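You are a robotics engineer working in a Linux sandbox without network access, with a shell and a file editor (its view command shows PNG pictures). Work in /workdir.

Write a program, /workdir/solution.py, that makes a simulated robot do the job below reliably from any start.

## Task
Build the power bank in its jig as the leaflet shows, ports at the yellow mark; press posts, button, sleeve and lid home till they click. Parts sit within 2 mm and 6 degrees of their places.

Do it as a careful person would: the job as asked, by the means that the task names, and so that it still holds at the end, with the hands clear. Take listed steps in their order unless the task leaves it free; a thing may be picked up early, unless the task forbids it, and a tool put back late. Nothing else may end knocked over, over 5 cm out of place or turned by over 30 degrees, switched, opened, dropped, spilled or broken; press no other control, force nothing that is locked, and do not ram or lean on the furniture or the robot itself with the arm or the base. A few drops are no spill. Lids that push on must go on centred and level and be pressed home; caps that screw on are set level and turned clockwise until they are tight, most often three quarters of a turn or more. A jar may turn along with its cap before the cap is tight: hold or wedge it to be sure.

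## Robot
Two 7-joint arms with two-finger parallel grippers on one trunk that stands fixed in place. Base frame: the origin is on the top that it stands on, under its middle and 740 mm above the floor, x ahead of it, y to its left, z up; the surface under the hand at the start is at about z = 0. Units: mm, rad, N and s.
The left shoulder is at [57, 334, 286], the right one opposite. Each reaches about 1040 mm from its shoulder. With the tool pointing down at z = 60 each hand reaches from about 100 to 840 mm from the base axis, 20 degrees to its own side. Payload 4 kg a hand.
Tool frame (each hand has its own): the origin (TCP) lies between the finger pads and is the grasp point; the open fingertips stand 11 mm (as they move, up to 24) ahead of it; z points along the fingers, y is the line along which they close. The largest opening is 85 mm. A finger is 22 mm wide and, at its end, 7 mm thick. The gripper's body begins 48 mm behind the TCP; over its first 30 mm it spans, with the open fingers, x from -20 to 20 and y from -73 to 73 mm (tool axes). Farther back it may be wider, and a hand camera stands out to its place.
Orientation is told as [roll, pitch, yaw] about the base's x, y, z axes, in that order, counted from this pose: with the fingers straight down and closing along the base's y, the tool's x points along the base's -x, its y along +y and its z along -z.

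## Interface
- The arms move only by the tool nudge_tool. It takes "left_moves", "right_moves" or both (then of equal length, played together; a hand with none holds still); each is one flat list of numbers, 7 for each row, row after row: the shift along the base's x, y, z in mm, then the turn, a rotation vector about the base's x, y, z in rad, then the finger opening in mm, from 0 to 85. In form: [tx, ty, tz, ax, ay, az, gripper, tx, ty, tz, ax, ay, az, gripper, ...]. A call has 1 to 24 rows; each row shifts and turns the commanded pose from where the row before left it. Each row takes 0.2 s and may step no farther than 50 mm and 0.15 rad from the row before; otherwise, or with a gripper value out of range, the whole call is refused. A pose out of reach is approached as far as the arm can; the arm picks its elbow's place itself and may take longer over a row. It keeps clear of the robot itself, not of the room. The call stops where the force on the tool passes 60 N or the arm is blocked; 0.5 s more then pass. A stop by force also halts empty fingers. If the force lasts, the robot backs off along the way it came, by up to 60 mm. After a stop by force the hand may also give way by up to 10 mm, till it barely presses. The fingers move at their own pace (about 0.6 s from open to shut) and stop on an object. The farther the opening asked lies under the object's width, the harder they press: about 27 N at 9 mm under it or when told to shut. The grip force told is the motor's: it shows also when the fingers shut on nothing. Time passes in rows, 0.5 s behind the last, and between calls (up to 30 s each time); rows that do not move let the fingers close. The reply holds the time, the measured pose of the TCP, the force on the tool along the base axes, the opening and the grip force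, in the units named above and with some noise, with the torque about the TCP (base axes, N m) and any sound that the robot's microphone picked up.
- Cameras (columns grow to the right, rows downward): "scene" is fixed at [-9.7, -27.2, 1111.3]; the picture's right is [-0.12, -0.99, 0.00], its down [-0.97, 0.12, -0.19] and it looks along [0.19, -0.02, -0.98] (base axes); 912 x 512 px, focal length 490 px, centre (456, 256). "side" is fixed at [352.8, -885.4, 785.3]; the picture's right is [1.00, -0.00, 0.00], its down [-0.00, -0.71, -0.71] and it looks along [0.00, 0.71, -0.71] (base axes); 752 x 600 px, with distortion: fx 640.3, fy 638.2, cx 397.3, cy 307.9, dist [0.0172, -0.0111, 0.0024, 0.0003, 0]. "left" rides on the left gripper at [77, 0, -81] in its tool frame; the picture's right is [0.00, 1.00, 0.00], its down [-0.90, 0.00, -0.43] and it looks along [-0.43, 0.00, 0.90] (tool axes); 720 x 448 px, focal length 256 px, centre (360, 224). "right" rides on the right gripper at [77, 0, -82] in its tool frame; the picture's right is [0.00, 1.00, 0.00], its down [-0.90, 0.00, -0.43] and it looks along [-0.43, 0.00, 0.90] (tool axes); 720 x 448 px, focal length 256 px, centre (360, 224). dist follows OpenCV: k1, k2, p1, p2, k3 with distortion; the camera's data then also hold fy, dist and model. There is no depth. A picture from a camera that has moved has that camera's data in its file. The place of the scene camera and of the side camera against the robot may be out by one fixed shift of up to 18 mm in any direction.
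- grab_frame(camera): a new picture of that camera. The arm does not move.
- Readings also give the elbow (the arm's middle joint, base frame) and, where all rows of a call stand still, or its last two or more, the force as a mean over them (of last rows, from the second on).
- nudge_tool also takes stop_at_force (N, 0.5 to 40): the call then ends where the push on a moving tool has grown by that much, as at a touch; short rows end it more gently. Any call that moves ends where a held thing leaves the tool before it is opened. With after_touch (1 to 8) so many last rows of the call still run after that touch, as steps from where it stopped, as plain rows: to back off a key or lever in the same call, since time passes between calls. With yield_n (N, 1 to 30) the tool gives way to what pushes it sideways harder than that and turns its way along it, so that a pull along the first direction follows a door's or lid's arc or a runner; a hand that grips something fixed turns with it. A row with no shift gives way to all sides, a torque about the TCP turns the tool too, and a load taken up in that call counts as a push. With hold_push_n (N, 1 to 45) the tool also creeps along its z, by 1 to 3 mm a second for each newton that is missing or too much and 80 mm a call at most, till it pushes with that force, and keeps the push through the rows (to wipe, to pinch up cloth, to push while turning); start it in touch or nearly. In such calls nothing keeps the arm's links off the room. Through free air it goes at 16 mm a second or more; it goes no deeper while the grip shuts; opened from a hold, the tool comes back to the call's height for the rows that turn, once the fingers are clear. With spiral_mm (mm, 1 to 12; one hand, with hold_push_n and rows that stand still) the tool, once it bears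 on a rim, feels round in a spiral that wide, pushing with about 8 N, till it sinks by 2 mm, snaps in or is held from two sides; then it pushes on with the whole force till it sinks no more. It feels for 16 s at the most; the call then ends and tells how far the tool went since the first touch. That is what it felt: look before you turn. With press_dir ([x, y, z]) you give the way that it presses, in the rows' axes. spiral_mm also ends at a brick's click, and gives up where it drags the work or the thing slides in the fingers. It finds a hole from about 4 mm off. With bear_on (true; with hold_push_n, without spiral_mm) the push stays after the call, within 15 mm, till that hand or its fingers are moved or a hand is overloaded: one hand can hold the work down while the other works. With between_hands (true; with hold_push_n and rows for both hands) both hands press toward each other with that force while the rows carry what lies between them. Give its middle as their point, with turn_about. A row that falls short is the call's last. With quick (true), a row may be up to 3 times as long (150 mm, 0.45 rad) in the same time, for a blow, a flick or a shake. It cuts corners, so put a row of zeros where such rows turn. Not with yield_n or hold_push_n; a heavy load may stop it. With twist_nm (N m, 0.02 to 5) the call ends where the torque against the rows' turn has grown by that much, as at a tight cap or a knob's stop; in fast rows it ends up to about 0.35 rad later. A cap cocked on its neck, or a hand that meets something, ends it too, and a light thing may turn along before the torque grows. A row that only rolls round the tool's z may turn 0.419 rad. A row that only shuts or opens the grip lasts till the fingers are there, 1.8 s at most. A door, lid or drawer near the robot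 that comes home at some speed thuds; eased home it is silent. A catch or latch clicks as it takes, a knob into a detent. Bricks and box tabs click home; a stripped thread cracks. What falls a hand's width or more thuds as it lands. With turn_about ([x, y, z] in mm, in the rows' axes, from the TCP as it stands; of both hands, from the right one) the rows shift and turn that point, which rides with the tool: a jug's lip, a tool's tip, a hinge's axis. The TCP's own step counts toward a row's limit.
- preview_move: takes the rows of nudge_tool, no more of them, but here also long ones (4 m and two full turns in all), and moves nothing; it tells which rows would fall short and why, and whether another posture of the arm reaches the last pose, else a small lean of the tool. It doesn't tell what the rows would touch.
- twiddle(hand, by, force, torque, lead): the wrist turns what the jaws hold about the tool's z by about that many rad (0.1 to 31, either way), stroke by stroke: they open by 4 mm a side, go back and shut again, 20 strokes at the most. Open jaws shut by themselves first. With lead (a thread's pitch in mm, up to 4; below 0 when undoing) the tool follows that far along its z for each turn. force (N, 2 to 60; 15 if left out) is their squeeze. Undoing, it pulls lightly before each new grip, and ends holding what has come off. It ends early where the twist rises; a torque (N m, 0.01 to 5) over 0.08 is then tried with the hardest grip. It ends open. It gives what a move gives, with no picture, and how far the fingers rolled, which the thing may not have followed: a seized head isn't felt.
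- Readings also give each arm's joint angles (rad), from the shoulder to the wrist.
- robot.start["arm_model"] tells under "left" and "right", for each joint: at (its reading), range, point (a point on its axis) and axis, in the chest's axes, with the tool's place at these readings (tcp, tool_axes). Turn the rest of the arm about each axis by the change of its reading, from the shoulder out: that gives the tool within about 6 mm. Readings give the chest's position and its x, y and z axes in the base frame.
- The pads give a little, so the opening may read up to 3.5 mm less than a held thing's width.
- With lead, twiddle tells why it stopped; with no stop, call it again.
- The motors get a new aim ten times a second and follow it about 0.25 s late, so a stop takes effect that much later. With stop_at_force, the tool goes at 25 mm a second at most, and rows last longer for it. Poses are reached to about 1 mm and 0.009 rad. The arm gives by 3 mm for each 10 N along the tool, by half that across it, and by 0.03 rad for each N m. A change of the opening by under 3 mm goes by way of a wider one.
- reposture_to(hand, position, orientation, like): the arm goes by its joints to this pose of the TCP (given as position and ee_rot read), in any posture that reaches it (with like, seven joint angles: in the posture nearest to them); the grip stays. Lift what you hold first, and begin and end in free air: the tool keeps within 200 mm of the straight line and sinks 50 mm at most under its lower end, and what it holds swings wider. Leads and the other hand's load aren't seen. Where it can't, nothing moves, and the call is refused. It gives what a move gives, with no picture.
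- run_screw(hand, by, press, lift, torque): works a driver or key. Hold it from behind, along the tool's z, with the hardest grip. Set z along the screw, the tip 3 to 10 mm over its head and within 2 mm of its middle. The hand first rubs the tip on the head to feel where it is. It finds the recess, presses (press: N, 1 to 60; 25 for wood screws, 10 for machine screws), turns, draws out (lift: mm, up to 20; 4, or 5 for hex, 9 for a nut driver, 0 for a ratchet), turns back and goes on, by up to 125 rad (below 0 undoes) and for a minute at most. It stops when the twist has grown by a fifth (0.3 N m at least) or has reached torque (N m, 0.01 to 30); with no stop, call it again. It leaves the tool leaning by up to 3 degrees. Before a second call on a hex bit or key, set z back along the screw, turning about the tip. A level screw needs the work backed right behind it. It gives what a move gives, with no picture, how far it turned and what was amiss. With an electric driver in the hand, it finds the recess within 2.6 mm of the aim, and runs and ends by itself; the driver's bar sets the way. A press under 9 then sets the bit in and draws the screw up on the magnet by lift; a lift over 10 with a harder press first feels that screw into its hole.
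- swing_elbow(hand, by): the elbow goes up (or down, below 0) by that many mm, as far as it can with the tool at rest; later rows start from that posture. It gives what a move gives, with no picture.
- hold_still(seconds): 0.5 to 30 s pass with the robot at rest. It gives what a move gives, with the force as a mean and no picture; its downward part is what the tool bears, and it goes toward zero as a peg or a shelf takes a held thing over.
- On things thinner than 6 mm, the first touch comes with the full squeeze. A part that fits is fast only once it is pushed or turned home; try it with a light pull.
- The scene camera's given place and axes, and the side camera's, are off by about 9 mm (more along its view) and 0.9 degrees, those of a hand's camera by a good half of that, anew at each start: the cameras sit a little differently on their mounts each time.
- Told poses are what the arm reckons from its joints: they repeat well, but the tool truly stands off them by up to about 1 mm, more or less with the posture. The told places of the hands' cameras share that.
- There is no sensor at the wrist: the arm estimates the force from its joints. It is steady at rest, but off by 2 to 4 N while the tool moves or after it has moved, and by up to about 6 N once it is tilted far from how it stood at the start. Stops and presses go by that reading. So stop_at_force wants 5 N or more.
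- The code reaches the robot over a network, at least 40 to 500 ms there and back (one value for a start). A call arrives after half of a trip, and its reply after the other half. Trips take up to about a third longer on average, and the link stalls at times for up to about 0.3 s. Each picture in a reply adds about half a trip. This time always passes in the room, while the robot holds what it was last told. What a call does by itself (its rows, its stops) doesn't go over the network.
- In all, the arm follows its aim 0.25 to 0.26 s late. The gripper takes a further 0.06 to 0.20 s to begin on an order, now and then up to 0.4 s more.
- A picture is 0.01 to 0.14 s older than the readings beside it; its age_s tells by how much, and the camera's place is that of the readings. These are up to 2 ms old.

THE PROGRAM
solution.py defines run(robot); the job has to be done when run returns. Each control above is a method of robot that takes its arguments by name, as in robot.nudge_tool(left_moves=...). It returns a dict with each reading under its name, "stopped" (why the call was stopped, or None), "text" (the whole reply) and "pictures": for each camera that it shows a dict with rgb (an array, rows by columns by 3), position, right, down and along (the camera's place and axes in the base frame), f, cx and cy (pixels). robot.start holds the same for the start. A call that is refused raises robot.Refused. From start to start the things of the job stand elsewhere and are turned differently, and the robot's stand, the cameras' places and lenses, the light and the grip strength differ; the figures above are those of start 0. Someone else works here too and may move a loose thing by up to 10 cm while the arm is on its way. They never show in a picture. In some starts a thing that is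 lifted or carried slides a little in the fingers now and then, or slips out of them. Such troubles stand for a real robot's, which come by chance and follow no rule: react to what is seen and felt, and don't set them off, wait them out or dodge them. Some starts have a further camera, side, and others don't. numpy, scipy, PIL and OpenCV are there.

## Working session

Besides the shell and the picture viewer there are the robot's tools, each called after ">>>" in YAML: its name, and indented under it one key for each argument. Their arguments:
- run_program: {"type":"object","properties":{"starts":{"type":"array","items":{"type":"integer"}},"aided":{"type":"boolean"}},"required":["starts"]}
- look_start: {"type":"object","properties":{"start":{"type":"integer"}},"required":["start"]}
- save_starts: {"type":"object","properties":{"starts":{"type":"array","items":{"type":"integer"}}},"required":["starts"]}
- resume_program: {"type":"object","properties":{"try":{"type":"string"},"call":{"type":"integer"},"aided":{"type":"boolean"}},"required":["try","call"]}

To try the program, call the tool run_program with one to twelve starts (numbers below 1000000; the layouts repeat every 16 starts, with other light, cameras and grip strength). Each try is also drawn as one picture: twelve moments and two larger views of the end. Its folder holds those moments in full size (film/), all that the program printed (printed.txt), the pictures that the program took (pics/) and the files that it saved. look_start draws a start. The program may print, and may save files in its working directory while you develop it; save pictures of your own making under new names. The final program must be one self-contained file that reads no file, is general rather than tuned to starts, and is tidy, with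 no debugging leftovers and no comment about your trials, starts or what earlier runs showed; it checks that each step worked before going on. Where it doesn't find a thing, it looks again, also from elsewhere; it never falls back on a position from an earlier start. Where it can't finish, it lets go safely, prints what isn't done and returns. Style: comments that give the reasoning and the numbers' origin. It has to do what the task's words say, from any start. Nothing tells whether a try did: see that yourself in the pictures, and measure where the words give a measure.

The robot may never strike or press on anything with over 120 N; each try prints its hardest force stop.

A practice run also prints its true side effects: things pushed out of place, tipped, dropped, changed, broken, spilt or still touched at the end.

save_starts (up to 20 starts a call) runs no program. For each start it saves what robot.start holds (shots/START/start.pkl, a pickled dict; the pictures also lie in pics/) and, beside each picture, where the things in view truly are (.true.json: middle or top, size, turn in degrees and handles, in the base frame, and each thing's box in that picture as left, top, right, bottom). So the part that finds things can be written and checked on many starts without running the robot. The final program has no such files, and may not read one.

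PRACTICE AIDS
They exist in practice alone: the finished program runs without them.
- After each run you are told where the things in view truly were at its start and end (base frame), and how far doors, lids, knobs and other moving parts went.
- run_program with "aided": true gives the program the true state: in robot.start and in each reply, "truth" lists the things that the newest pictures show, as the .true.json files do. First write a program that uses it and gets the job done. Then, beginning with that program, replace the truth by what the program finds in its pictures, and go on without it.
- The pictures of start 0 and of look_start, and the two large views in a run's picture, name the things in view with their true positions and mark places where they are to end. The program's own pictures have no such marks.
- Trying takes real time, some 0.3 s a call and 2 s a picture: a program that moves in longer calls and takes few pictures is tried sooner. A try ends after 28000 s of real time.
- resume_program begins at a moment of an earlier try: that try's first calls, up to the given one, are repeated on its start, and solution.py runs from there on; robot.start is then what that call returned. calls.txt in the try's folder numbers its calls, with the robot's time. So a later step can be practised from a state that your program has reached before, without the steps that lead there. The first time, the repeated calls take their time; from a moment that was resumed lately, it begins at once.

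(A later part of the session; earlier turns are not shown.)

```bash
cd /workdir; cat src/70_work.py
```

```text
# ---------------------------------------------------------------------------
# Moving about, looking and fetching
# ---------------------------------------------------------------------------

# x, y, z, yaw and pitch of the left hand; the right one mirrors them. They cover
# the table, and turn and tip the camera enough to tell how it is mounted.
SURVEY = [(380, 430, 250, PI / 2, 0.3), (470, 260, 240, 0.6, 0.1), (300, 290, 250, 0.6, 0.4),
          (300, 190, 250, PI / 2, 0.1), (400, 120, 150, PI / 2, -0.2), (340, 20, 150, PI, -0.3),
          (230, 90, 260, PI, 0.1), (450, 170, 220, PI, 0.4), (350, -20, 200, -PI / 2, 0.4),
          (430, 260, 240, -PI / 2, 0.3), (480, 390, 240, PI, 0.2), (340, 330, 250, PI, 0),
          (290, 520, 230, -PI / 2 - 0.6, -0.1)]


class Worker:
    def __init__(self, robot):
        self.readings = dict(robot.start, snaps=0, pops=0)
        self.arms = [Arm(robot, self.readings, name) for name in ("left", "right")]
        self.bench = Bench()
        self.plan = Planner(self.bench, self.arms)
        self.todo = list(STEPS)
        self.last_seen = None  # where to look, should the part in hand go astray

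    def rise(self, arm):
        above = raised(arm.aim, arm.load_boxes())
        if arm.held and above[2, 3] > arm.aim[2, 3] + 13:
            arm.move(shift(z=13) @ arm.aim, pace=2)  # drawn out fast, a part can take its neighbour along
        if above[2, 3] > arm.aim[2, 3] + 3:
            arm.move(above)

    def travel(self, arm, goal):
        step = step_between(arm.aim, goal)
        if length(step[:3]) < 70 and length(step[3:]) < 0.3:
            arm.move(goal)
        else:
            for stop in self.plan.route(arm, goal):
                arm.reposture(stop)

    def park(self, arm):
        if length(arm.tool[:3, 3] - arm.parked[:3, 3]) > 10:
            self.rise(arm)
            self.travel(arm, arm.parked)

    def go_over(self, arm, goal):
        """Bring the hand, through the free air over the parts, to a pose or straight above it."""
        self.park(self.plan.other(arm))
        self.rise(arm)
        self.travel(arm, raised(goal, arm.load_boxes()))

    def tour(self, arm, poses):
        """A view from each of these poses that the hand can get to."""
        views = []
        arm.set_opening(85)
        for goal in poses:
            try:
                self.go_over(arm, goal)
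                views.append(arm.look())
            except Mishap:
                continue
        return views

    def missing(self):
        return Counter(step.kind for step in self.todo) - Counter(thing.kind for thing in self.bench.loose)

    def survey(self):
        """Look over the whole table for the parts that are still to be fitted; if need be, from new places again."""
        views = []
        for effort, offset in enumerate((shift(), shift(-35, 30, 15), shift(15, -40, -25))):
            for arm in self.arms:
                views += self.tour(arm, [offset @ hand_pose((x, y * arm.side, z), yaw * arm.side, pitch)
                                         for x, y, z, yaw, pitch in SURVEY])
                if not self.bench.jig:
                    own = [view for view in views if view.lens is arm.lens]
                    balance_colours(own)
                    calibrate_by_features(own)
            table = TableMap(views, *TABLE_AREA)
            if not self.bench.jig:
                self.bench.find_jig(table, views)
            if self.bench.jig:
                self.bench.loose = []
                if not self.bench.find_parts(table, views, self.missing(), effort):
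                    return

    def look_around(self, place):
        """Views of a place from above and from four sides."""
        arm, poses = self.arms[int(place[1] < 0)], []
        for dx, dy in ((0, 0), (-70, 80), (70, 80), (70, -80), (-70, -80)):
            options = [hand_pose((place[0] + dx, place[1] + dy, 200), yaw, 0.25) @ shift(-50) for yaw in range(6)]
            options = [tool for tool in options if arm.reaches(tool)
                       and gap(hand_boxes(85).at(tool), self.bench.obstacles()) > 15]
            poses += sorted(options, key=lambda tool: strain(arm.joints_for(tool)))[:1]
        return self.tour(arm, poses)

    def measure_grip(self, arm, free=True):
        """Look how the held part sits in the fingers. Returns the view.

        Only where it hangs `free` does enough of it show to search for a longer
        slide, or to judge a round part at all.
        """
        thing, view = arm.held, arm.look()
        if arm.has_lost():
            raise Mishap(f"the {thing.kind} has slipped out of the fingers")
        if thing.kind in ROUND and not free:
            return view
        newest = view.in_hand(self.bench.built.solids.at(self.bench.stack).grown(-0.3))
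        pads = shift(z=fingertip(arm.width) - 8)
        # The flat pads leave a part free only to slide along them and to swing about y.
        spread = (0.25, 0.7, 1.5, 0.008, 0.008, 1e-4) if thing.kind in ROUND else (2, 1, 1.5, 0.008, 0.04, 0.012)

        def fitted(guess, views):
            return fit(thing.shape, guess, views, spread, pivot=pads)

        grip, share = fitted(arm.expected_grip, [newest])
        if free and share < max(0.6, thing.share - 0.12):
            # Its weight draws it down, and swings it only if it is held off its middle.
            down = -unit(arm.tool[2, :3] * (1, 0, 1))
            lever = np.cross(apply(arm.grip, thing.shape.middle) - pads[:3, 3], down)[1]
            angles = np.sign(lever) * np.arange(0, 0.9 if abs(lever) > 6 else 0.01, 0.09)
            guesses = [pose(down * slide) @ turn_about(pads[:3, 3], Y * angle) @ arm.grip
                       for slide, angle in itertools.product(range(0, 31, 3), angles)]
            jaws = box(11, 45, (-30, 8)).at(pads)
            other, other_share = max((fitted(guess, [newest]) for guess in guesses
                                      if thing.shape.solids.at(guess).clearance(jaws) < 0),
                                     key=lambda found: found[1], default=(grip, share))
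            if other_share > max(share + 0.15, FAIR):
                grip, share = other, other_share
        if share < LIKELY:
            raise Mishap(f"the {thing.kind} does not sit in the fingers as it should")
        corners = thing.shape.solids.corners()
        if length(apply(grip, corners) - apply(arm.grip, corners)).max() > 2:
            arm.expect(grip)
        # As long as it has not moved, the pictures before help with their other backgrounds.
        arm.grip_views = arm.grip_views[-2:] + [newest]
        arm.grip, thing.share = fitted(arm.expected_grip, arm.grip_views)
        thing.frame = arm.tool @ arm.grip
        return view

    def aim_at(self, arm, thing, hiders, views):
        """Take one more look at a part, and refit it to the looks so far."""
        views.append(arm.look())
        if Thing(thing.kind, thing.frame).refit(views[-1:], 2, hiders).share < max(0.5 * thing.share, 0.25):
            self.bench.empty_places.append(thing.middle)
            raise Mishap(f"the {thing.kind} is not where it was seen")
        thing.refit(views, 2, hiders)

    def close_on(self, arm, thing, grasp):
        """From where the fingers stand clear, go in and grip."""
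        clear, closed = way_in(thing.frame, grasp)
        arm.move(clear)
        self.bench.snags.append(closed)
        if arm.feel(closed) > 2.5:
            arm.slide(clear)
            raise Mishap(f"the fingers met something on their way to the {thing.kind}")
        if self.readings["stopped"]:
            arm.move(pose(unit(clear[:3, 3] - closed[:3, 3]) * 1.5) @ arm.tool)
        # The first pinch pushes the part to the middle and may cock it; the second finds it lying square.
        arm.set_opening(0)
        arm.set_opening(max(arm.width, grasp.width) + 4)
        arm.set_opening(0)
        if not max(grasp.width - 3.5, 0.8) < arm.width < grasp.width + 2:
            self.bench.empty_places += [thing.middle] * (arm.width < 0.8)
            arm.set_opening(max(arm.width, grasp.width) + 8)
            arm.slide(clear)
            raise Mishap(f"the fingers did not close properly on the {thing.kind}")
        self.bench.snags.clear()
        # The jaws have centred the part and turned it square to them; the rest is as it was seen.
        error = step_between(np.eye(4), inverse(arm.tool) @ closed) * (1, 0, 1, 0, 1, 0)
        arm.take(thing, moved(np.eye(4), error) @ inverse(grasp.tool))

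    def aside(self, arm, tool):
        """A pose beside this one, for a second line of sight."""
        fixed = self.bench.obstacles() + (self.holder().boxes() if self.holder() else Boxes())
        options = [raised(tool @ shift(y=y), hand_boxes(0)) for y in (45, -45, 0)]
        return max(options, key=lambda option: (arm.reaches(option), min(gap(hand_boxes(85).at(option), fixed), 15)))

    def shove(self, thing):
        """Push a part into the open. It may roll or swing on the way, so it has to be found anew."""
        self.bench.loose.remove(thing)
        self.bench.empty_places.append(thing.middle)
        self.last_seen = thing.middle
        arm, start, way = self.plan.shoving(thing)
        self.bench.snags.append(start)
        self.go_over(arm, start)
        arm.set_opening(0)
        if arm.feel(start) < 3:
            arm.feel(pose(way) @ start, force=10)
            self.last_seen += (arm.tool - start)[:3, 3] / 2
            arm.move(pose(-8 * unit(way) + 3 * Z) @ arm.aim)
        raise Mishap(f"the {thing.kind} lay where no grasp had room, and was pushed aside")

    def pick_up(self, step):
        if not any(thing.kind == step.kind for thing in self.bench.loose):
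            self.survey()
        if not (things := [thing for thing in self.bench.loose if thing.kind == step.kind]):
            raise Mishap(f"no {step.kind} is to be seen")
        _, arm, thing, grasp, opening = self.plan.pick(step, things) or self.shove(things[0])
        above = raised(way_in(thing.frame, grasp)[0], hand_boxes(0))
        self.go_over(arm, self.aside(arm, above))
        arm.set_opening(opening)
        self.bench.loose.remove(thing)
        self.last_seen, hiders, views = thing.middle, self.bench.hiders() + self.bench.clutter, []
        self.aim_at(arm, thing, hiders, views)
        thing.bed(self.bench.supports(), views, hiders)
        clear = way_in(thing.frame, grasp)[0]
        arm.move(raised(clear, arm.load_boxes()))
        arm.move(clear, pace=20)
        self.aim_at(arm, thing, hiders, views)
        turned = thing.choose_side(views, hiders)
        thing.bed(self.bench.supports(), views, hiders)
        if turned:
            self.bench.loose.append(thing)
        else:
            self.close_on(arm, thing, grasp)
            arm.move(pose(-25 * unit(thing.frame[:3, :3] @ grasp.way_in)) @ arm.aim, pace=15)
            if (way := self.plan.sidestep(arm)).any():
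                arm.move(pose(way) @ arm.aim, pace=10)
            self.rise(arm)
            self.measure_grip(arm)
        self.last_seen = None

    def hand_over(self, giver, meeting):
        taker, thing, grasp = self.plan.other(giver), giver.held, meeting.grasp
        self.go_over(giver, meeting.giver_tool)
        self.measure_grip(giver)
        hiders, views = hand_boxes(round(giver.width)).at(giver.tool), []
        away = way_in(thing.frame, grasp)[0] @ shift(z=-70)
        taker.set_opening(grasp.width + 14)
        self.travel(taker, away)
        try:
            # The taker goes by its own pictures, as the two arms disagree by up to 2 mm.
            for stop in (self.aside(taker, away), away @ shift(z=65)):
                taker.move(stop)
                self.aim_at(taker, thing, hiders, views)
            before = thing.frame
            turned, thing.top_seen = thing.choose_side(views, hiders), True
            if turned:
                giver.expect(giver.grip @ inverse(before) @ thing.frame)
                return
            self.close_on(taker, thing, grasp)
        finally:
            if not taker.held:
                taker.move(away)
        giver.let_go()
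        giver.move(giver.aim @ shift(z=-90))
        self.measure_grip(taker)

    def set_down(self, arm):
        thing, (goal, drop) = arm.held, self.plan.setting_down(arm)
        self.go_over(arm, goal)
        arm.feel(shift(z=8) @ goal)
        arm.feel(shift(z=-5) @ goal, force=5, pace=1.5)
        arm.let_go()
        arm.move(arm.aim @ shift(z=-45), pace=10)
        thing.frame = shift(z=-drop) @ goal @ arm.grip
        self.bench.loose.append(thing)

    def holder(self):
        return next((arm for arm in self.arms if arm.held), None)

    def fetch(self, step):
        """Get the part into a hand that can place it. Returns that arm and the part's place in the stack."""
        for _ in range(9):
            if not (arm := self.holder()):
                self.pick_up(step)
            elif placing := self.plan.placing(arm, step, arm.grip, arm.width):
                return arm, placing[1]
            elif meeting := self.plan.meeting(arm, step, arm.grip, arm.width):
                self.hand_over(arm, meeting)
            else:
                self.set_down(arm)
        raise Mishap(f"found no grip to place the {step.kind} with")
```

```bash
cd /workdir; cat src/80_build.py; cat devhead.py devtail.py drops2.py lg.sh
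```

```text
# ---------------------------------------------------------------------------
# Building
# ---------------------------------------------------------------------------

# The parts that click: where the fingertips press, from the part's middle, and
# their opening. Opened by 21 mm, the two 7 mm tips stand on the sleeve's long walls.
CLICKING = {"post": ((0,), 0), "button": ((0,), 0), "sleeve": ((0, -45, 45), 21), "lid": ((12, -70, 70), 0)}
# Offsets in the hand's axes for feeling for a hole. Its camera judges x worst.
PROBES = ((0, 0), (1.3, 0), (-1.3, 0), (0, 1.1), (0, -1.1), (2.8, 0), (-2.8, 0))
TOLERANCE = 2.0  # mm, from the task


def guided_points(kind):
    """Where a part's underside meets its guides."""
    return [(0, 0, 0)] if kind in ROUND else [(x, 0, 0) for x in POST_PLACES]


class Builder(Worker):
    @property
    def clicked(self):
        return self.readings["snaps"] > 0

    def measure_stack(self, views):
        """The stack has a mm of play in the jig, and each arm's reckoning is off by as much."""
        bench = self.bench
        shape, hiders = (bench.built, bench.jig.shape.hiders) if len(bench.built.marks) else (JIG, Boxes())
        stack, share = fit(shape, bench.jig.frame, views, (1.5, 1.5, 0.7, 0.003, 0.003, 0.01), hiders.at(bench.jig.frame))
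        if share < LIKELY:
            raise Mishap("what is in the jig does not look as it was built")
        bench.stack = stack

    def height(self, arm):
        """How high the held part's underside is over the jig's floor, at its higher end."""
        return apply(inverse(self.bench.stack) @ arm.tool @ arm.grip, guided_points(arm.held.kind))[:, 2].max()

    def lower(self, arm, height, force=7.0, pace=2.0):
        """Lower the held part to this height, or until it touches."""
        arm.feel(shift(z=height - self.height(arm)) @ arm.aim, force, pace)

    def is_below(self, arm, height):
        """Whether the held part has got this far down. A bar that catches at one end swings in the fingers instead."""
        if arm.held.kind not in ROUND or arm.has_lost():
            self.measure_grip(arm, free=False)
        return self.height(arm) < height

    def thread(self, arm, step, place):
        """Bring the part into its guides. It is measured in the same pictures as the stack, so errors cancel."""
        def hand_at(height):
            return shift(z=height - step.seat) @ self.bench.stack @ place @ inverse(arm.grip)

        self.go_over(arm, hand_at(step.entry))
        views = []
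        for side in (-35, 35, 0):
            arm.move(raised(pose(self.bench.stack[:3, 1] * side) @ hand_at(step.entry), arm.load_boxes()))
            views.append(self.measure_grip(arm))
        self.measure_stack(views)
        for probe in PROBES:
            self.lower(arm, step.entry + 8, pace=5)
            if self.readings["stopped"]:
                raise Mishap(f"the {step.kind} was stopped above its place")
            self.measure_stack(views + [self.measure_grip(arm, free=False)])
            offset = pose(arm.tool[:3, :2] @ probe * (1, 1, 0))
            arm.settle(offset @ hand_at(step.entry + 5), apply(arm.grip, guided_points(step.kind)), 0.3)
            self.lower(arm, step.entry - 5.5)
            if self.clicked or self.is_below(arm, step.entry - 2.5):
                return
            self.rise(arm)
            self.measure_grip(arm)
        raise Mishap(f"the {step.kind} does not go in")

    def seat(self, arm, step):
        """Push the threaded part down in the grip till it stops. Returns whether it is home."""
        clicks, home = step.kind in CLICKING, self.clicked
        with contextlib.suppress(Mishap):
            for force in (7, 16, 22) if clicks else (7, 7):
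                if not home and not arm.has_lost():
                    self.lower(arm, step.seat - 25, force, pace=2.5)
                    home = self.clicked if clicks else self.is_below(arm, step.seat + TOLERANCE)
        return home

    def pressing_pose(self, place, opening):
        """The arm, best the one already there, and its pose with the fingertips at this place in the stack."""
        options = [(arm, self.bench.stack @ hand_pose(place + Z * fingertip(opening), yaw))
                   for arm in self.arms for yaw in (0, PI)]
        options = [(arm, tool) for arm, tool in options if arm.reaches(tool, raised(tool, hand_boxes(0)))]
        if not options:
            raise Mishap("no hand can press there")
        return min(options, key=lambda option: length(step_between(option[0].aim, option[1]) * (1, 1, 1, 60, 60, 60)))

    def press(self, step):
        """Press a part that is in its guides home with the fingertips, harder each time."""
        spots, opening = CLICKING.get(step.kind, ((0,) if step.kind in ROUND else (-6, -45, 45), 0))
        solids = SHAPES[step.kind].solids
        self.last_seen = apply(self.bench.stack, X * step.x)
        for force, spot in itertools.product((22, 34) if step.kind in CLICKING else (8, 16), spots):
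            place = np.array([step.x + spot, 0, step.seat + solids.heights(X * spot)[0]])
            arm, goal = self.pressing_pose(place, opening)
            self.go_over(arm, goal)
            arm.set_opening(opening)
            arm.feel(shift(z=10) @ goal)
            arm.feel(shift(z=-15) @ goal, force, pace=2)
            proud = arm.tool[2, 3] - goal[2, 3]
            self.rise(arm)
            # Pressed in the middle, a part is down only if both its ends are.
            if self.clicked or (step.kind not in CLICKING and spot == spots[0] and abs(proud) < TOLERANCE):
                return
        raise Mishap(f"the {step.kind} does not go home")

    def fit_part(self, step):
        arm, place = self.fetch(step)
        self.thread(arm, step, place)
        thing, home = arm.held, self.seat(arm, step)
        # Let go before its click, a post would topple. It may also have been stood up on the wrong end.
        if not home and step.kind in ALIKE_ENDS and (thing.toppled or step.kind == "post"):
            if thing.toppled:
                arm.expect(Thing(step.kind, arm.grip).turned_over().frame)
            raise Mishap(f"the {step.kind} does not click")
        arm.let_go()
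        arm.move(shift(z=25) @ arm.aim, pace=10)
        if not home:
            self.press(step)
        self.rise(arm)

    def recover(self, step):
        """Get clear after a mishap and find out where the part is. Returns whether it is home after all."""
        for arm in self.arms:
            if arm.has_lost() or (arm.held and self.clicked):
                self.last_seen = arm.tool[:3, 3]
                arm.let_go()
            self.rise(arm)
        if self.clicked:
            return True
        place, self.last_seen = self.last_seen, None
        if arm := self.holder():
            arm.setbacks += 1
            if arm.setbacks > 2:
                self.set_down(arm)
            else:
                self.measure_grip(arm)
        elif place is not None:
            views = self.look_around(place)
            thing = self.bench.on_stack(views, step)
            if not thing:
                self.bench.find_parts(TableMap(views, place[:2] - 230, place[:2] + 230), views, [step.kind], 1)
            elif step.kind == "post" or (inverse(self.bench.stack) @ thing.frame)[2, 3] > step.entry - 2.5:
                self.bench.loose.append(thing)
            else:
                self.press(step)
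                return True
        return False

    def do_step(self, step):
        self.readings["snaps"], self.last_seen = 0, None
        for attempt in range(10):
            try:
                if not (attempt and self.recover(step)):
                    self.fit_part(step)
                self.bench.built += SHAPES[step.kind].at(shift(step.x, 0, step.seat))
                return True
            except Mishap as mishap:
                print(f"{step.kind}: {mishap}")
        return False

    def secure(self):
        """After a pop, press the parts that click again, the newest first."""
        for step in reversed(STEPS[:len(STEPS) - len(self.todo)]):
            if self.readings["pops"] > 0 and step.kind in CLICKING:
                self.readings["snaps"] = 0
                with contextlib.suppress(Mishap):
                    self.press(step)
                self.readings["pops"] -= self.readings["snaps"]

    def withdraw(self):
        if arm := self.holder():
            with contextlib.suppress(Mishap):
                self.set_down(arm)
        if arm := self.holder():  # with no better place, on whatever is below it
            arm.feel(shift(z=-arm.aim[2, 3]) @ arm.aim, force=5, pace=3)
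            arm.let_go()
        for arm in self.arms:
            try:
                self.park(arm)
            except Mishap as mishap:
                print(mishap)

    def build(self):
        self.survey()
        while self.bench.jig and self.todo and self.do_step(self.todo[0]):
            self.todo.pop(0)
            self.secure()
        self.withdraw()
        if self.todo:
            print("Not fitted:", ", ".join(step.kind for step in self.todo))
        elif self.readings["pops"] > 0:
            print("All parts are fitted, but a catch has sprung open and does not take again.")
        else:
            print("The power bank is built.")


def run(robot):
    Builder(robot).build()
import pickle,time
np.set_printoptions(precision=2,suppress=True,linewidth=170)
LOG=open('log.txt','w',buffering=1); PICS=open('pics.seq','wb')
import builtins
def P(*a): builtins.print(*a,file=LOG)
class Spy:
    def __init__(s,r): s.r=r; s.last=dict(r.start); s.n=0; s.truth=r.start.get('truth'); s.tag=''; s.calls=0
    def __getattr__(s,k):
        f=getattr(s.r,k)
        if k in('start','Refused'): return f
        def g(**a):
            s.calls+=1; r=f(**a)
            if k=='grab_frame':
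                c=a['camera']; p=dict(r['pictures'][c]); s.truth=r.get('truth'); p['rgb']=cv2.imencode('.png',p['rgb'],[cv2.IMWRITE_PNG_COMPRESSION,1])[1]
                p.update(tag=s.tag,cam=c,truth=s.truth,read={k:v for k,v in s.last.items() if k not in('pictures','truth','arm_model')}); pickle.dump(p,PICS); PICS.flush(); s.n+=1
            elif 'clock' in r:
                s.last.update(r)
                if r.get('stopped') and 'as much as was asked' not in r['stopped']: P('   !stop',k,r['stopped'])
                if r.get('heard'): P('   !heard',r['heard'])
            return r
        return g

import builtins,traceback
def print(*a): P('>>',*a)
_NAMES={'case foot':'foot','minus rail':'minus rail','deep cell spacer':'deep spacer','shallow cell spacer':'shallow spacer','plus rail':'plus rail','charging board':'board','round cell':'cell','brass post':'post','push button':'button','case sleeve':'sleeve','case lid':'lid'}
def d6(a,b):
    s=step_between(a,b); return '[%.1f %.1f %.1f|%d %d %d]'%(*s[:3],*(s[3:]*1000))
def wrap(cls,name,before=None,after=None):
    f=getattr(cls,name)
    def g(s,*a,**k):
        c=before(s,*a,**k) if before else None; r=f(s,*a,**k)
        if after: after(s,c,r,*a,**k)
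        return r
    setattr(cls,name,g)
STATE=open('state.seq','wb')
def dump(s,what):
    b=s.bench; pickle.dump(dict(what=what,n=SPY.n,calls=SPY.calls,todo=len(s.todo),jig=b.jig.frame,racks=[r.frame for r in b.racks],stack=b.stack,loose=[(t.kind,t.frame,t.share) for t in b.loose],arms={a.name:dict(error=a.lens.error,gain=a.lens.gain,grip=a.grip,held=a.held and a.held.kind,opening=a.opening) for a in s.arms}),STATE); STATE.flush()
def tr(kind,p):
    c=sorted([t for t in SPY.truth or [] if _NAMES.get(t['name'])==kind],key=lambda t:length(p-t['centre'])); return c[0] if c else None
def tnear(kind,p):
    c=tr(kind,p); return 'truth %d %d z%d-%d y%d t%d'%(*c['centre'][:2],*np.array(c['foot_top_z'])-22,c['yaw'],c['tilt']) if c else ''
_fit,_ev=fit,evidence; LAST={}; EV=[]
def fit(*a,**k):
    r=_fit(*a,**k); LAST['q']=r[1]; LAST['n']=LAST.get('n',0)+1; return r
def evidence(*a,**k):
    EV.append(_ev(*a,**k)); return EV[-1]
def _step(s,st): SPY.tag=st.kind; P('== %s %d  t=%d call=%d pic=%d'%(st.kind,st.x,s.readings['clock'],SPY.calls,SPY.n)); dump(s,'step')
wrap(Builder,'do_step',_step)
wrap(Worker,'survey',None,lambda s,c,r:P('survey',len(s.bench.loose),'of',len(s.todo),s.bench.jig.frame[:3,3],'pics',SPY.n,[(t.kind,t.middle.astype(int).tolist(),round(float(t.share),2)) for t in s.bench.loose if t.share<.46]))
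wrap(Planner,'pick',None,lambda s,c,r,*a:r and P(' pick',r.arm.name,r.thing.middle.astype(int),'c%.1f g%.1f o%d q%.2f'%(r.cost,r.grasp.cost,r.opening-r.grasp.width,r.thing.share)))
wrap(Worker,'aim_at',lambda s,a,t,*x:t.frame,lambda s,c,r,a,t,*x:P('  aim #%d'%(SPY.n-1),d6(c,t.frame),'q%.2f'%t.share,tnear(t.kind,t.middle)))
wrap(Thing,'choose_side',lambda s,*a:EV.clear(),lambda s,c,r,v,*a:len(EV)>1 and (r or SPY.tag) and P('  side',s.kind,np.array(EV).astype(int),'up %.1f'%s.up[2],'TURNED' if r else ''))
def _grip(s,c,r,a,**k):
    t=tr(a.held.kind,a.held.middle); st=step_between(c[0],a.grip); big=length(st[:3])>2.5 or length(st[3:])>.035
    P('  GRIP' if big else '  grip','#%d'%(SPY.n-1),d6(c[0],a.grip),'q%.2f w%.1f'%(a.held.share,a.width),'searched' if LAST['n']-c[1]>5 else '',(a.tool[:3,:3].T@(a.held.middle-t['centre'])).round(1) if t else ''); dump(s,'grip')
wrap(Worker,'measure_grip',lambda s,a,**k:(a.grip,LAST['n']),_grip)
wrap(Worker,'hand_over',lambda s,a,m:P(' handover',m.giver_tool[:3,3].astype(int),m.giver_tool[:3,2],'call',SPY.calls))
wrap(Worker,'set_down',lambda s,a:P(' SET DOWN call',SPY.calls))
wrap(Planner,'shoving',lambda *a:time.process_time(),lambda s,c,r,t:P('  SHOVE',t.middle.astype(int),r[0].name,r[1][:3,2],r[2].astype(int),'%ds call %d'%(time.process_time()-c,SPY.calls)))
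wrap(Planner,'sidestep',None,lambda s,c,r,a:r.any() and P('  sidestep',r))
wrap(Bench,'add',None,lambda s,c,r,t,v:SPY.tag in(t.kind,'x') and P('  found',t.kind,t.middle.astype(int),t.up,'q%.2f'%t.share,tnear(t.kind,t.middle)))
wrap(Bench,'find_parts',lambda *a:time.process_time(),lambda s,c,r,*a:(r or SPY.tag) and P('  search %ds, effort %d, missing'%(time.process_time()-c,a[-1]),dict(r)))
wrap(Arm,'sweep',lambda s,g:P('  sweep',s.name,g[:3,3].astype(int)))
wrap(Builder,'measure_stack',None,lambda s,c,r,*a:(P('  stack',d6(s.bench.jig.frame,s.bench.stack),'q%.2f'%LAST['q']),dump(s,'stack')))
wrap(Builder,'lower',None,lambda s,c,r,a,h,*x,**k:(s.readings['stopped'] or s.height(a)>h+2.5) and P('  %s at %.1f (aim %.1f)'%('touch' if h<s.todo[0].seat else 'MISS',s.height(a),h),tnear(a.held.kind,a.held.middle)))
wrap(Builder,'press',lambda s,st:P('  PRESS call',SPY.calls))
wrap(Bench,'on_stack',None,lambda s,c,r,*a:P('  on stack',r and (r.middle,r.share)))
wrap(Builder,'recover',lambda s,*a,**k:P('  recover call',SPY.calls,'pic',SPY.n,[(x.tool[:3,3].astype(int).tolist(),x.width) for x in s.arms if x.held]))
MAXREC=14
def _sv(s):
    s.nsv=getattr(s,'nsv',0)+1
    if s.nsv>3: raise Stop()
wrap(Worker,'survey',_sv)
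def _feel(s,c,r,g,*a,**k):
    if sys._getframe(2).f_code.co_name in('shove','close_on') and r>2.5: P('  feel: left %.1f'%r,s.tool[:3,3],s.read('wrist_force'))
import sys
wrap(Arm,'feel',None,_feel)
class Stop(BaseException): pass
def _rec(s,*a,**k):
    s.nrec=getattr(s,'nrec',0)+1
    if s.nrec>MAXREC: raise Stop()
wrap(Builder,'recover',_rec)
def main(B): B.build()
def run(robot):
    global SPY
    SPY=Spy(robot); t0=time.time()
    try: main(Builder(SPY))
    except Stop: P('STOPPED')
    except Exception: P(traceback.format_exc())
    P('end t=%d real=%d cpu=%d'%(SPY.last['clock'],time.time()-t0,time.process_time()))
MAXREC=40; DROP={}
def _plan(s,st):
    if 'rng' not in DROP: DROP['rng']=np.random.default_rng(int(abs(sum(SPY.r.start['left_position'])*1000+SPY.r.start['pictures']['left']['f']*977)))
    r=DROP['rng']; DROP['at']=str(r.choice(['lift','carry','carry','carry','stack'])) if r.random()<{'cell':.25,'post':.4,'button':.9,'board':.8}.get(st.kind,.5) else ''; DROP['m']=0
wrap(Builder,'do_step',_plan)
def _let(a,what):
    DROP['at']=''; P('  DROP',what,a.tool[:3,3].astype(int),'call',SPY.calls+2); a.set_opening(a.width+8); a.set_opening(0); raise Mishap('slipped out')
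def _thr(s,a,st,place):
    r=DROP['rng']; goal=raised(shift(z=st.entry-st.seat)@s.bench.stack@place@inverse(a.grip),a.load_boxes())
    if DROP['at']=='lift':
        a.slide(shift(z=-r.uniform(0,70))@a.aim,stop_at_force=7); _let(a,'lift')
    if DROP['at'] in('carry','stack'):
        s.park(s.plan.other(a)); q=a.read('joint angles'); mid=a.posture(q+(r.uniform(.1,.95) if DROP['at']=='carry' else r.uniform(.96,1))*(a.joints_for(goal)-q))[0]
        if a.reaches(mid): s.go_over(a,mid)
        _let(a,DROP['at'])
wrap(Builder,'thread',_thr)
def _cap(s,*a):
    DROP['m']+=1
    if DROP['m']>5: raise Stop()
wrap(Builder,'recover',_cap)
# brief log: only steps with something unusual
for d in /workdir/runs/$1_start${2:-*}; do echo "#### $(basename $d)"; awk '/^==/{h=$0;p="";next} /^ pick/{p=$0;next} /aim #|slipped out|heard thud|recover call|on stack None|missing {}|  grip #|  stack|touch at|heard snap|  side/ && !/TURNED/{next} {if(h){print h;h=""} if(p){print p;p=""} print}' $d/log.txt | cut -c1-210; done
```

```bash
cd /workdir; cat src/*.py > solution.py; python -m py_compile solution.py; cat dev.py ed.py crops.py t9.py mkres.py; df -h /workdir | tail -1; du -sh runs
```

```text
import glob,pickle,time,os,sys
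from mont import mont
for f in sorted(glob.glob('/workdir/src/*.py')): exec(compile(open(f).read(),f,'exec'))
np.set_printoptions(precision=2,suppress=True,linewidth=170)
DS={int(d.split('start')[1])%16:d for d in glob.glob('/workdir/runs/00[67]_start*')}
def mkviews(P,lens):
    V=[]
    for p in P:
        h=p['cam']
        if h not in lens: continue
        r=p['read']; v=View(p,pose(r[h+'_position'],Rotation.from_euler('xyz',r[h+'_ee_rot']).as_matrix()@np.diag([-1.,1,-1])),r[h+'_grip_width'],lens[h]); v.h=h; v.truth=p.get('truth'); V.append(v)
    return V
def load(k):
    lens={'left':Lens(),'right':Lens()}; V=mkviews(pickle.load(open(DS[k]+'/pics.pkl','rb')),lens); f=f'/tmp/lens{k}.pkl'
    if not os.path.exists(f):
        for h in lens: calibrate_by_features([v for v in V if v.h==h])
        pickle.dump({h:lens[h].error for h in lens},open(f,'wb'))
    for h,e in pickle.load(open(f,'rb')).items(): lens[h].error=e
    for h in lens: balance_colours([v for v in V if v.h==h])
    T={(t['name'],round(t['centre'][0]/8) if t['name'] in('round cell','brass post') else 0,round(t['centre'][1]/8) if t['name'] in('round cell','brass post') else 0):t for v in V for t in v.truth}
    m=[t for t in T.values() if t['name']=='minus rail'][0]['centre']
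    return V,list(T.values()),shift(m[0]+33,m[1]-222)@turn(-Z*PI/2)
NAMES={'case foot':'foot','minus rail':'minus rail','deep cell spacer':'deep spacer','shallow cell spacer':'shallow spacer','plus rail':'plus rail','charging board':'board','round cell':'cell','brass post':'post','push button':'button','case sleeve':'sleeve','case lid':'lid'}
def tpose(t): return pose(t['centre'])@turn(Z*np.radians(t['yaw']))@shift(z=-t['size'][2]/2)
def overlay(v,shapes,around=None,size=(640,400),zoom=None,hiders=None,gamma=.7,spacing=3,rotate=True):
    P=v.project(np.concatenate([s.solids.corners().reshape(-1,3) for s in shapes]) if around is None else np.reshape(around,(-1,3)))
    c=P.mean(0); A=np.eye(2)
    if rotate and len(P)>2:
        d=np.linalg.svd(P-c,full_matrices=False)[2][0]; A=np.array([d,[-d[1],d[0]]])
    Q=(P-c)@A.T; c=c+(Q.max(0)+Q.min(0))/2@A
    z=zoom or min(np.array(size)/(np.ptp(Q,axis=0)+14)); M=np.c_[A*z,np.array(size)/2-A@c*z]
    im=cv2.warpAffine(v.rgb,M,size,flags=cv2.INTER_CUBIC); im=((im/255.)**gamma*255).astype(np.uint8)
    for s in shapes:
        if not len(s.marks): continue
        for q in Edges(v,s,hiders or Boxes(),spacing).pixel@M[:,:2].T+M[:,2]: cv2.circle(im,(int(q[0]*16),int(q[1]*16)),12,(255,0,255),-1,cv2.LINE_AA,4)
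    return im
def nearest(V,p,n=5):
    V=[v for v in V if v.shows(np.array([p]))[0]]; return sorted(V,key=lambda v:length(v.eye-p))[:n]
def close0():
    lens={'left':Lens(),'right':Lens()}; V=mkviews(pickle.load(open('/workdir/runs/005_start0/pics.pkl','rb'))+pickle.load(open('/workdir/runs/003_start0/pics.pkl','rb')),lens); f='/tmp/lensc0.pkl'
    if not os.path.exists(f):
        for h in lens: calibrate_by_features([v for v in V if v.h==h])
        pickle.dump({h:lens[h].error for h in lens},open(f,'wb'))
    for h,e in pickle.load(open(f,'rb')).items(): lens[h].error=e
    return V
def seq(d):
    f=open(glob.glob('/workdir/runs/'+d+'/pics.seq')[0],'rb'); P=[]
    while 1:
        try: p=pickle.load(f)
        except Exception: return P
        p['rgb']=cv2.imdecode(p['rgb'],1); P.append(p)
def toolof(r,h): return pose(r[h+'_position'],Rotation.from_euler('xyz',r[h+'_ee_rot']).as_matrix()@np.diag([-1.,1,-1]))
def wire(v,B,im=None,s=2,col=(255,0,255)):
    if im is None: im=((cv2.resize(v.rgb,None,fx=s,fy=s,interpolation=cv2.INTER_CUBIC)/255.)**.6*255).astype(np.uint8)
    for c in (v.project(B.corners())+.5)*s-.5:
        for i,j in itertools.combinations(range(8),2):
            if i^j in(1,2,4): cv2.line(im,tuple(map(int,c[i]*16)),tuple(map(int,c[j]*16)),col,1,cv2.LINE_AA,4)
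    return im
def mkarms():
    s=pickle.load(open('/workdir/shots/0/start.pkl','rb')); return [Arm(None,s,h) for h in('left','right')]
def ortho(v,F,xs,ys,s=3,gamma=.55,grid=20):
    u,w=np.meshgrid(np.arange(xs[0]*s,xs[1]*s)/s,np.arange(ys[0]*s,ys[1]*s)/s)
    im=sample(v.rgb,v.project(apply(F,np.dstack([u,w,0*u]))),cv2.INTER_CUBIC); im=((im/255.)**gamma*255).astype(np.uint8)
    if grid:
      for x in range(xs[0]//grid*grid,xs[1],grid):
        cv2.putText(im,str(x),(int((x-xs[0])*s)-8,10),0,.35,(255,255,0))
        for y in range(ys[0]//grid*grid,ys[1],grid): cv2.circle(im,(int((x-xs[0])*s),int((y-ys[0])*s)),1,(255,0,255),-1); cv2.putText(im,str(y),(0,int((y-ys[0])*s)+3),0,.35,(255,255,0))
    return im
def fitdims(make,p,sets,iters=5,name='',prior=3.):
    """sets: list of [frame,views,hiders]"""
    from scipy.spatial import cKDTree
    keys=list(p); x=np.array([p[k] for k in keys],float)+.00137; x0=x.copy()
    for it in range(iters):
        S=make(**dict(zip(keys,x))); D=[make(**dict(zip(keys,x+1e-4*e))) for e in np.eye(len(x))]
        N=np.eye(len(x))/prior**2; g=-(x-x0)/prior**2; qs=[]
        for st in sets:
            f,vs,hid=st
            if it==0: f,q=fit(S,f,vs,(1.5,1.5,1.5,.03,.03,.02),hid)
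            E=[e for v in vs if len(e:=Edges(v,S.at(f),hid,1.5))>5]; rows=[]
            if not E: continue
            for n,e in enumerate(E):
                r=e.rates(f); dm=[]
                for d in D:
                    pts=d.at(f).outline(e.view.eye)[0]; dd=(pts[cKDTree(pts).query(e.point)[1]]-e.point)/1e-4; dd[length(dd)>5]=0; dm.append((r[:,:3]*(dd@f[:3,:3])).sum(1))
                nv=np.zeros((len(e),3*len(E))); nv[:,3*n:3*n+3]=r[:,:3]; rows.append(np.c_[np.array(dm).T,r,nv])
            A=np.concatenate(rows); sc,wh=map(np.concatenate,zip(*(e.scan(3) for e in E))); w,o=nearest_edges(sc,wh,np.zeros(len(A)),1.5 if it<2 else .8); qs.append(w.mean())
            k=len(x); H=A.T@(A*w[:,None]); b=A.T@(w*o); H[k:,k:]+=np.diag([.1]*3+[100]*3+[1/.15**2]*(3*len(E))); Hi=np.linalg.inv(H[k:,k:])
            N+=H[:k,:k]-H[:k,k:]@Hi@H[k:,:k]; g+=b[:k]-H[:k,k:]@Hi@b[k:]; st[0]=f; st.append((Hi,H[k:,:k],b[k:]))
        dx=np.linalg.solve(N,g); x+=dx
        for st in sets:
            if len(st)>3: Hi,C,b=st.pop(); st[0]=moved(st[0],(Hi@(b-C@dx))[:6])@st[0]
    print(name,' '.join('%s=%.2f(%.2f)'%t for t in zip(keys,x,np.sqrt(np.diag(np.linalg.inv(N))))),np.round(qs,2)); return make(**dict(zip(keys,x)))
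def support_pic(v,S,size=(400,200),hiders=None,gamma=.7,dots=True):
    P=v.project(S.solids.corners().reshape(-1,3)); c=P.mean(0)
    d=np.linalg.svd(P-c,full_matrices=False)[2][0]; A=np.array([d,[-d[1],d[0]]])
    Q=(P-c)@A.T; c=c+(Q.max(0)+Q.min(0))/2@A
    z=min(np.array(size)/(np.ptp(Q,axis=0)+14)); M=np.c_[A*z,np.array(size)/2-A@c*z]
    im=cv2.warpAffine(v.rgb,M,size,flags=cv2.INTER_CUBIC); im=(np.clip(im*v.lens.gain/255.,0,1)**gamma*255).astype(np.uint8)
    e=Edges(v,S,hiders or Boxes(),2.5)
    if dots and len(e):
        w=nearest_edges(*e.scan(3),np.zeros(len(e)),1.)[0]
        for q,x in zip(e.pixel@M[:,:2].T+M[:,2],w): cv2.circle(im,(int(q[0]*16),int(q[1]*16)),16,(0,255,255) if x>.6 else (255,255,0) if x>.3 else (255,0,255),-1,cv2.LINE_AA,4)
    return im
def things(k): return [Thing(*x) for x in pickle.load(open(f'/tmp/things{k}.pkl','rb'))]
def mosaic(V,z=8,low=(20,-640),high=(730,560),s=1.):
    u,w=np.meshgrid(np.arange(high[1],low[1],-1/s),np.arange(high[0],low[0],-1/s)); P=np.dstack([w,u,0*u+z]); A=0; W=0
    for v in V:
        d=P-v.eye; wt=(v.shows(P)*(np.abs(d[...,2])/length(d))**16*(300/v.eye[2])**2)[...,None]; A=A+sample(v.rgb,v.project(P))*v.lens.gain*wt; W=W+wt
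    return (np.clip(A/(W+1e-9)/255,0,1)**.7*255).astype(np.uint8)
def bench(k):
    B=Bench(); B.jig=Thing('jig',pickle.load(open(f'/tmp/jig{k}.pkl','rb'))); B.racks=[Thing('rack',B.jig.frame@p) for p in RACK_PLACES]; B.loose=things(k); B.stack=B.jig.frame; B.clutter=Boxes(*pickle.load(open(f'/tmp/clutter{k}.pkl','rb')))
    return B
def states(d):
    f=open('/workdir/runs/'+d+'/state.seq','rb'); S=[]
    while 1:
        try: S.append(pickle.load(f))
        except Exception: return S
def runviews(d):
    S=states(d); lens={h:Lens() for h in('left','right')}
    for h in lens: lens[h].error=S[0]['arms'][h]['error']; lens[h].gain=S[0]['arms'][h]['gain']
    P=seq(d); V=mkviews(P,lens)
    for v,p in zip(V,P): v.read=p['read']; v.tag=p['tag']
    return V,S
def bright(v,crop=None,s=1,label=None):
    im=(np.clip(v.rgb*v.lens.gain/255.,0,1)**.7*255).astype(np.uint8)
    if crop: im=im[crop[2]:crop[3],crop[0]:crop[1]]
    im=cv2.resize(im,None,fx=s,fy=s,interpolation=cv2.INTER_CUBIC)
    if label is not None: cv2.putText(im,str(label),(3,14),0,.5,(255,255,0))
    return im
def survey_set(d):
    if d.isdigit():
        V,T,J=load(int(d)); return V,bench(int(d))
    V,S=runviews(d); V=V[:26]; s=S[0]; B=Bench(); B.jig=Thing('jig',s['jig']); B.stack=B.jig.frame; B.racks=[Thing('rack',r) for r in s['racks']]; B.loose=[Thing(k,f) for k,f,q in s['loose']]
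    return V,B
def restore(d,n):
    """bench, arms and planner as they were at picture n of a run"""
    V,S=runviews(d); s=[s for s in S if s['n']<=n+1][-1]; B=Bench(); B.jig=Thing('jig',s['jig']); B.stack=s['stack']; B.racks=[Thing('rack',r) for r in s['racks']]; B.loose=[Thing(k,f) for k,f,q in s['loose']]
    for st in STEPS[:len(STEPS)-s['todo']]: B.built+=SHAPES[st.kind].at(shift(st.x,0,st.seat))
    R=dict(V[n].read); A=[Arm(None,R,h) for h in('left','right')]
    for a in A:
        x=s['arms'][a.name]; a.grip=x['grip']; a.held=x['held'] and Thing(x['held'],a.tool@a.grip)
    return V,B,A,Planner(B,A),STEPS[len(STEPS)-s['todo']]
def sub(f,*pairs):
    import glob
    f=glob.glob('/workdir/src/'+f+'_*')[0] if f.isdigit() else f
    s=open(f).read()
    for a,b in zip(pairs[::2],pairs[1::2]):
        assert a in s,(f,a); s=s.replace(a,b)
    open(f,'w').write(s)
from dev import *
from PIL import Image
def crops(d,p,rng,n=3,s=2,w=420,h=280):
    V,S=runviews(d); p=np.array(p,float); ims=[]
    for v in nearest(V[rng],p,n):
        c=(v.project(p)*s).astype(int); im=np.pad(bright(v,s=s),((h//2,h//2),(w//2,w//2),(0,0))); ims.append(im[c[1]:c[1]+h,c[0]:c[0]+w].copy()); cv2.putText(ims[-1],d[-2:]+' #%d'%V.index(v),(3,14),0,.5,(255,255,0))
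    return np.hstack(ims)
if __name__=='__main__':
  Image.fromarray(np.vstack([np.hstack([crops('025_start73',(444,20,22),slice(29,34),2),crops('025_start73',(453,-253,21),slice(60,65),1)]),crops('025_start69',(292,48,20),slice(77,82)),crops('025_start74',(282,13,13),slice(225,233),s=6),crops('025_start79',(340,0,60),slice(291,297),s=1)])).save('/tmp/a.png')
from dev import *
_m=Thing.merit; MM=[]
def merit(s,*a): MM.append(_m(s,*a)); return MM[-1]
Thing.merit=merit
_a=Bench.add
def add(s,*a): MM.clear(); _a(s,*a); s.loose[-1].mm=[int(MM[i+1]-MM[i]) for i in range(0,len(MM),2)]
Bench.add=add
for k in map(int,sys.argv[1:]):
    V,T,J=load(k); t0=time.time(); M=TableMap(V,*TABLE_AREA); B=Bench(); B.find_jig(M,V); t1=time.time(); miss=B.find_parts(M,V,[s.kind for s in STEPS],0); m0=dict(miss); t2=time.time()
    if miss: miss=B.find_parts(M,V,miss,1)
    out=[]
    for t in B.loose:
        tr=sorted([x for x in T if NAMES[x['name']]==t.kind],key=lambda x:length(t.middle-x['centre'])); s='%s %d'%(t.kind[:4],t.share*100)
        if t.mm and min(t.mm)<15: s+=str(tuple(t.mm))
        if t.kind=='cell' and t.toppled: s+='(ly %.1f %.1f %s)'%(*t.frame[:2,2],t.mm)
        if tr:
            x=tr[0]; d=length(t.middle-x['centre']); dt=np.degrees(tilt_of(t.frame))-x['tilt']; per=360 if t.kind in('board','lid') else 180; dy=(np.degrees(yaw_of(t.frame))-x['yaw']+per/2)%per-per/2
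            if d>2.8 or abs(dt)>3 or (t.kind not in ROUND and abs(dy)>2): s+=' !!d%.1f t%d y%d'%(d,dt,dy)
        if t.share<.52 or '(' in s or '!' in s: out.append(s)
    print(k,'%.0f+%.0f+%.0fs'%(t1-t0,t2-t1,time.time()-t2),len(B.clutter.frames),m0,dict(miss),', '.join(out),flush=True)
    print('   clutter in the middle',B.clutter.middles[np.abs(apply(inverse(B.jig.frame),B.clutter.middles)[:,0])<400].astype(int).tolist())
    pickle.dump([(t.kind,t.frame) for t in B.loose],open(f'/tmp/things{k}.pkl','wb'))
    pickle.dump(B.jig.frame,open(f'/tmp/jig{k}.pkl','wb')); pickle.dump((B.clutter.frames,B.clutter.halves),open(f'/tmp/clutter{k}.pkl','wb'))
    if k%4==1:
        out=[]; t0=time.time()
        for kind in ('cell','post','board','button','deep spacer'):
            F=[(t.share,a,t) for a in LEVEL_ATTITUDES+LEANING_ATTITUDES[:4] for t in candidates(M,V,kind,a,9,(8,),B.hiders()+B.clutter) if t.solids.clearance(B.hiders())>-3]
            out+=['%s %.2f %s %s'%(kind,q,np.round(a,1),t.middle.astype(int)) for q,a,t in sorted(F,key=lambda f:-f[0])[:2]]
        print('   false',*out,'%ds'%(time.time()-t0),sep=' | ')
# mkres.py RUN CALL NSTEPS x y : solution.py that goes on from that call, looking for the part around (x, y)
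from dev import *
import base64
d,c,n=sys.argv[1],int(sys.argv[2]),int(sys.argv[3]); s=[s for s in states(d) if s['calls']<=c][-1]
open('x2.py','w').write(f'''
import base64
def main(B):
    s=pickle.loads(base64.b64decode({base64.b64encode(pickle.dumps(s))!r})); b=B.bench
    b.jig=Thing('jig',s['jig']); b.stack=s['stack']; b.racks=[Thing('rack',r) for r in s['racks']]; b.loose=[Thing(k,f) for k,f,q in s['loose']]
    for st in STEPS[:len(STEPS)-s['todo']]: b.built+=SHAPES[st.kind].at(shift(st.x,0,st.seat))
    B.todo=STEPS[len(STEPS)-s['todo']:]
    for a in B.arms: x=s['arms'][a.name]; a.lens.error,a.lens.gain,a.opening=x['error'],x['gain'],a.width
    place={[float(x) for x in sys.argv[4:]]}
    if place:
        SPY.tag='x'; dump(B,'step'); B.last_seen=np.r_[place,0]; B.recover(B.todo[0])
    for _ in range({n}):
        if B.todo and B.do_step(B.todo[0]): B.todo.pop(0); B.secure()
        else: break
    B.withdraw()
''')
os.system('sh mk.sh x2.py')
/dev/vda        252G  9.1G   73G  12% /
6.7G	runs
```

>>> run_program:
  starts: [102,105]

```text
start 102: the program ran to its end; ended at 3834 s after 1685 calls; force stops 0; side effects: work batik was pushed out of place; picture: runs/027_start102/film.png
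truly, at the start (base frame, mm): case foot middle [206.0, 202.0, 10.0], turned -1.0 degrees; minus rail middle [357.0, 222.0, 17.0], turned -90.0 degrees; deep cell spacer middle [423.0, 222.0, 18.0], turned -90.0 degrees; shallow cell spacer middle [548.0, 321.0, 11.0], turned 66.0 degrees; plus rail middle [291.0, -222.0, 17.0], turned -90.0 degrees; charging board middle [481.0, -430.0, 6.0], turned 160.0 degrees; round cell middle [191.0, 281.0, 34.0], turned -92.0 degrees; round cell middle [211.0, 66.0, 34.0], turned -155.0 degrees; round cell middle [293.0, 424.0, 9.0], turned 178.0 degrees; round cell middle [159.0, -269.0, 9.0], turned 70.0 degrees; round cell middle [221.0, -314.0, 9.0], turned -91.0 degrees; round cell middle [486.0, -300.0, 42.0], turned 40.0 degrees; brass post middle [465.0, 352.0, 53.0], turned -90.0 degrees; brass post middle [465.0, -352.0, 53.0], turned -90.0 degrees; push button middle [474.0, 105.0, 13.0], turned 31.0 degrees; case sleeve middle [301.0, -37.0, 52.0], turned -85.0 degrees
truly, at the end (base frame, mm): case foot middle [381.0, 0.0, 27.0], turned 90.0 degrees; minus rail middle [381.0, 1.0, 34.0], turned -90.0 degrees; deep cell spacer middle [381.0, 1.0, 46.0], turned -90.0 degrees; shallow cell spacer middle [548.0, 321.0, 11.0], turned 66.0 degrees; plus rail middle [291.0, -222.0, 17.0], turned -90.0 degrees; charging board middle [481.0, -430.0, 6.0], turned 160.0 degrees; round cell middle [381.0, 34.0, 70.0], turned -141.0 degrees; round cell middle [377.0, 183.0, 42.0], turned -24.0 degrees; round cell middle [381.0, -33.0, 70.0], turned 17.0 degrees; round cell middle [381.0, -10.0, 70.0], turned -79.0 degrees; round cell middle [381.0, 56.0, 70.0], turned 130.0 degrees; brass post middle [381.0, 73.0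, 69.0], turned -180.0 degrees; brass post middle [381.0, -73.0, 69.0], turned 0.0 degrees; push button middle [468.0, 93.0, 13.0], turned 1.0 degrees; case sleeve middle [301.0, -37.0, 52.0], turned -85.0 degrees; case lid middle [423.0, -222.0, 13.0], turned -90.0 degrees
cell: the left arm was stopped (stopped (left hand): the held thing left the tool; the commanded pose is now the measured one)
cell: the cell does not sit in the fingers as it should
cell: the cell does not sit in the fingers as it should
cell: the cell does not sit in the fingers as it should
cell: the cell is not where it was seen
cell: the cell is not where it was seen
cell: the cell is not where it was seen
cell: the cell is not where it was seen
cell: the cell is not where it was seen
cell: the cell is not where it was seen
cell: the cell is not where it was seen
Not fitted: cell, shallow spacer, plus rail, board, button, sleeve, lid

start 105: the program ran to its end; ended at 1148 s after 434 calls; force stops 0; side effects: none; picture: runs/027_start105/film.png
truly, at the start (base frame, mm): case foot middle [638.0, 319.0, 5.0], turned -66.0 degrees; minus rail middle [357.0, 222.0, 17.0], turned -90.0 degrees; deep cell spacer middle [466.0, 57.0, 18.0], turned 85.0 degrees; shallow cell spacer middle [177.0, 207.0, 6.0], turned 94.0 degrees; plus rail middle [291.0, -222.0, 17.0], turned -90.0 degrees; charging board middle [234.0, -24.0, 12.0], turned -126.0 degrees; round cell middle [496.0, 301.0, 42.0], turned -114.0 degrees; round cell middle [299.0, 152.0, 42.0], turned -135.0 degrees; round cell middle [306.0, 432.0, 10.0], turned -178.0 degrees; round cell middle [589.0, -331.0, 34.0], turned 125.0 degrees; round cell middle [385.0, -445.0, 34.0], turned -13.0 degrees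; round cell middle [209.0, -154.0, 34.0], turned -149.0 degrees; brass post middle [465.0, 352.0, 53.0], turned -90.0 degrees; brass post middle [465.0, -352.0, 53.0], turned -90.0 degrees; push button middle [488.0, -104.0, 13.0], turned -178.0 degrees; case sleeve middle [489.0, -222.0, 52.0], turned -90.0 degrees
truly, at the end (base frame, mm): case foot middle [380.0, 1.0, 27.0], turned 90.0 degrees; minus rail middle [358.0, 222.0, 17.0], turned -91.0 degrees; deep cell spacer middle [471.0, 57.0, 18.0], turned 89.0 degrees; shallow cell spacer middle [177.0, 207.0, 6.0], turned 94.0 degrees; plus rail middle [291.0, -222.0, 17.0], turned -90.0 degrees; charging board middle [234.0, -24.0, 12.0], turned -126.0 degrees; round cell middle [496.0, 301.0, 42.0], turned -114.0 degrees; round cell middle [299.0, 152.0, 42.0], turned -135.0 degrees; round cell middle [306.0, 432.0, 10.0], turned -178.0 degrees; round cell middle [589.0, -331.0, 34.0], turned 125.0 degrees; round cell middle [385.0, -445.0, 34.0], turned -13.0 degrees; round cell middle [209.0, -154.0, 34.0], turned -149.0 degrees; brass post middle [13.0, 81.0, 4.0], turned -101.0 degrees; brass post middle [380.0, 74.0, 69.0], turned 0.0 degrees; push button middle [488.0, -104.0, 13.0], turned -178.0 degrees; case sleeve middle [489.0, -222.0, 52.0], turned -90.0 degrees
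foot: the foot has slipped out of the fingers
foot: the foot lay where no grasp had room, and was pushed aside
foot: the foot lay where no grasp had room, and was pushed aside
post: the left hand did not get there (stopped in row 1 (left hand): the held thing left the tool; the commanded pose is now the measured one)
post: the left arm was stopped (stopped (left hand): the held thing left the tool; the commanded pose is now the measured one)
post: no free way for the right hand
post: no free way for the right hand
post: no free way for the right hand
post: no free way for the right hand
post: no free way for the right hand
post: no free way for the right hand
post: no free way for the right hand
post: no free way for the right hand
post: no free way for the right hand
Not fitted: post, minus rail, deep spacer, cell, cell, cell, cell, cell, cell, shallow spacer, plus rail, board, button, sleeve, lid
```

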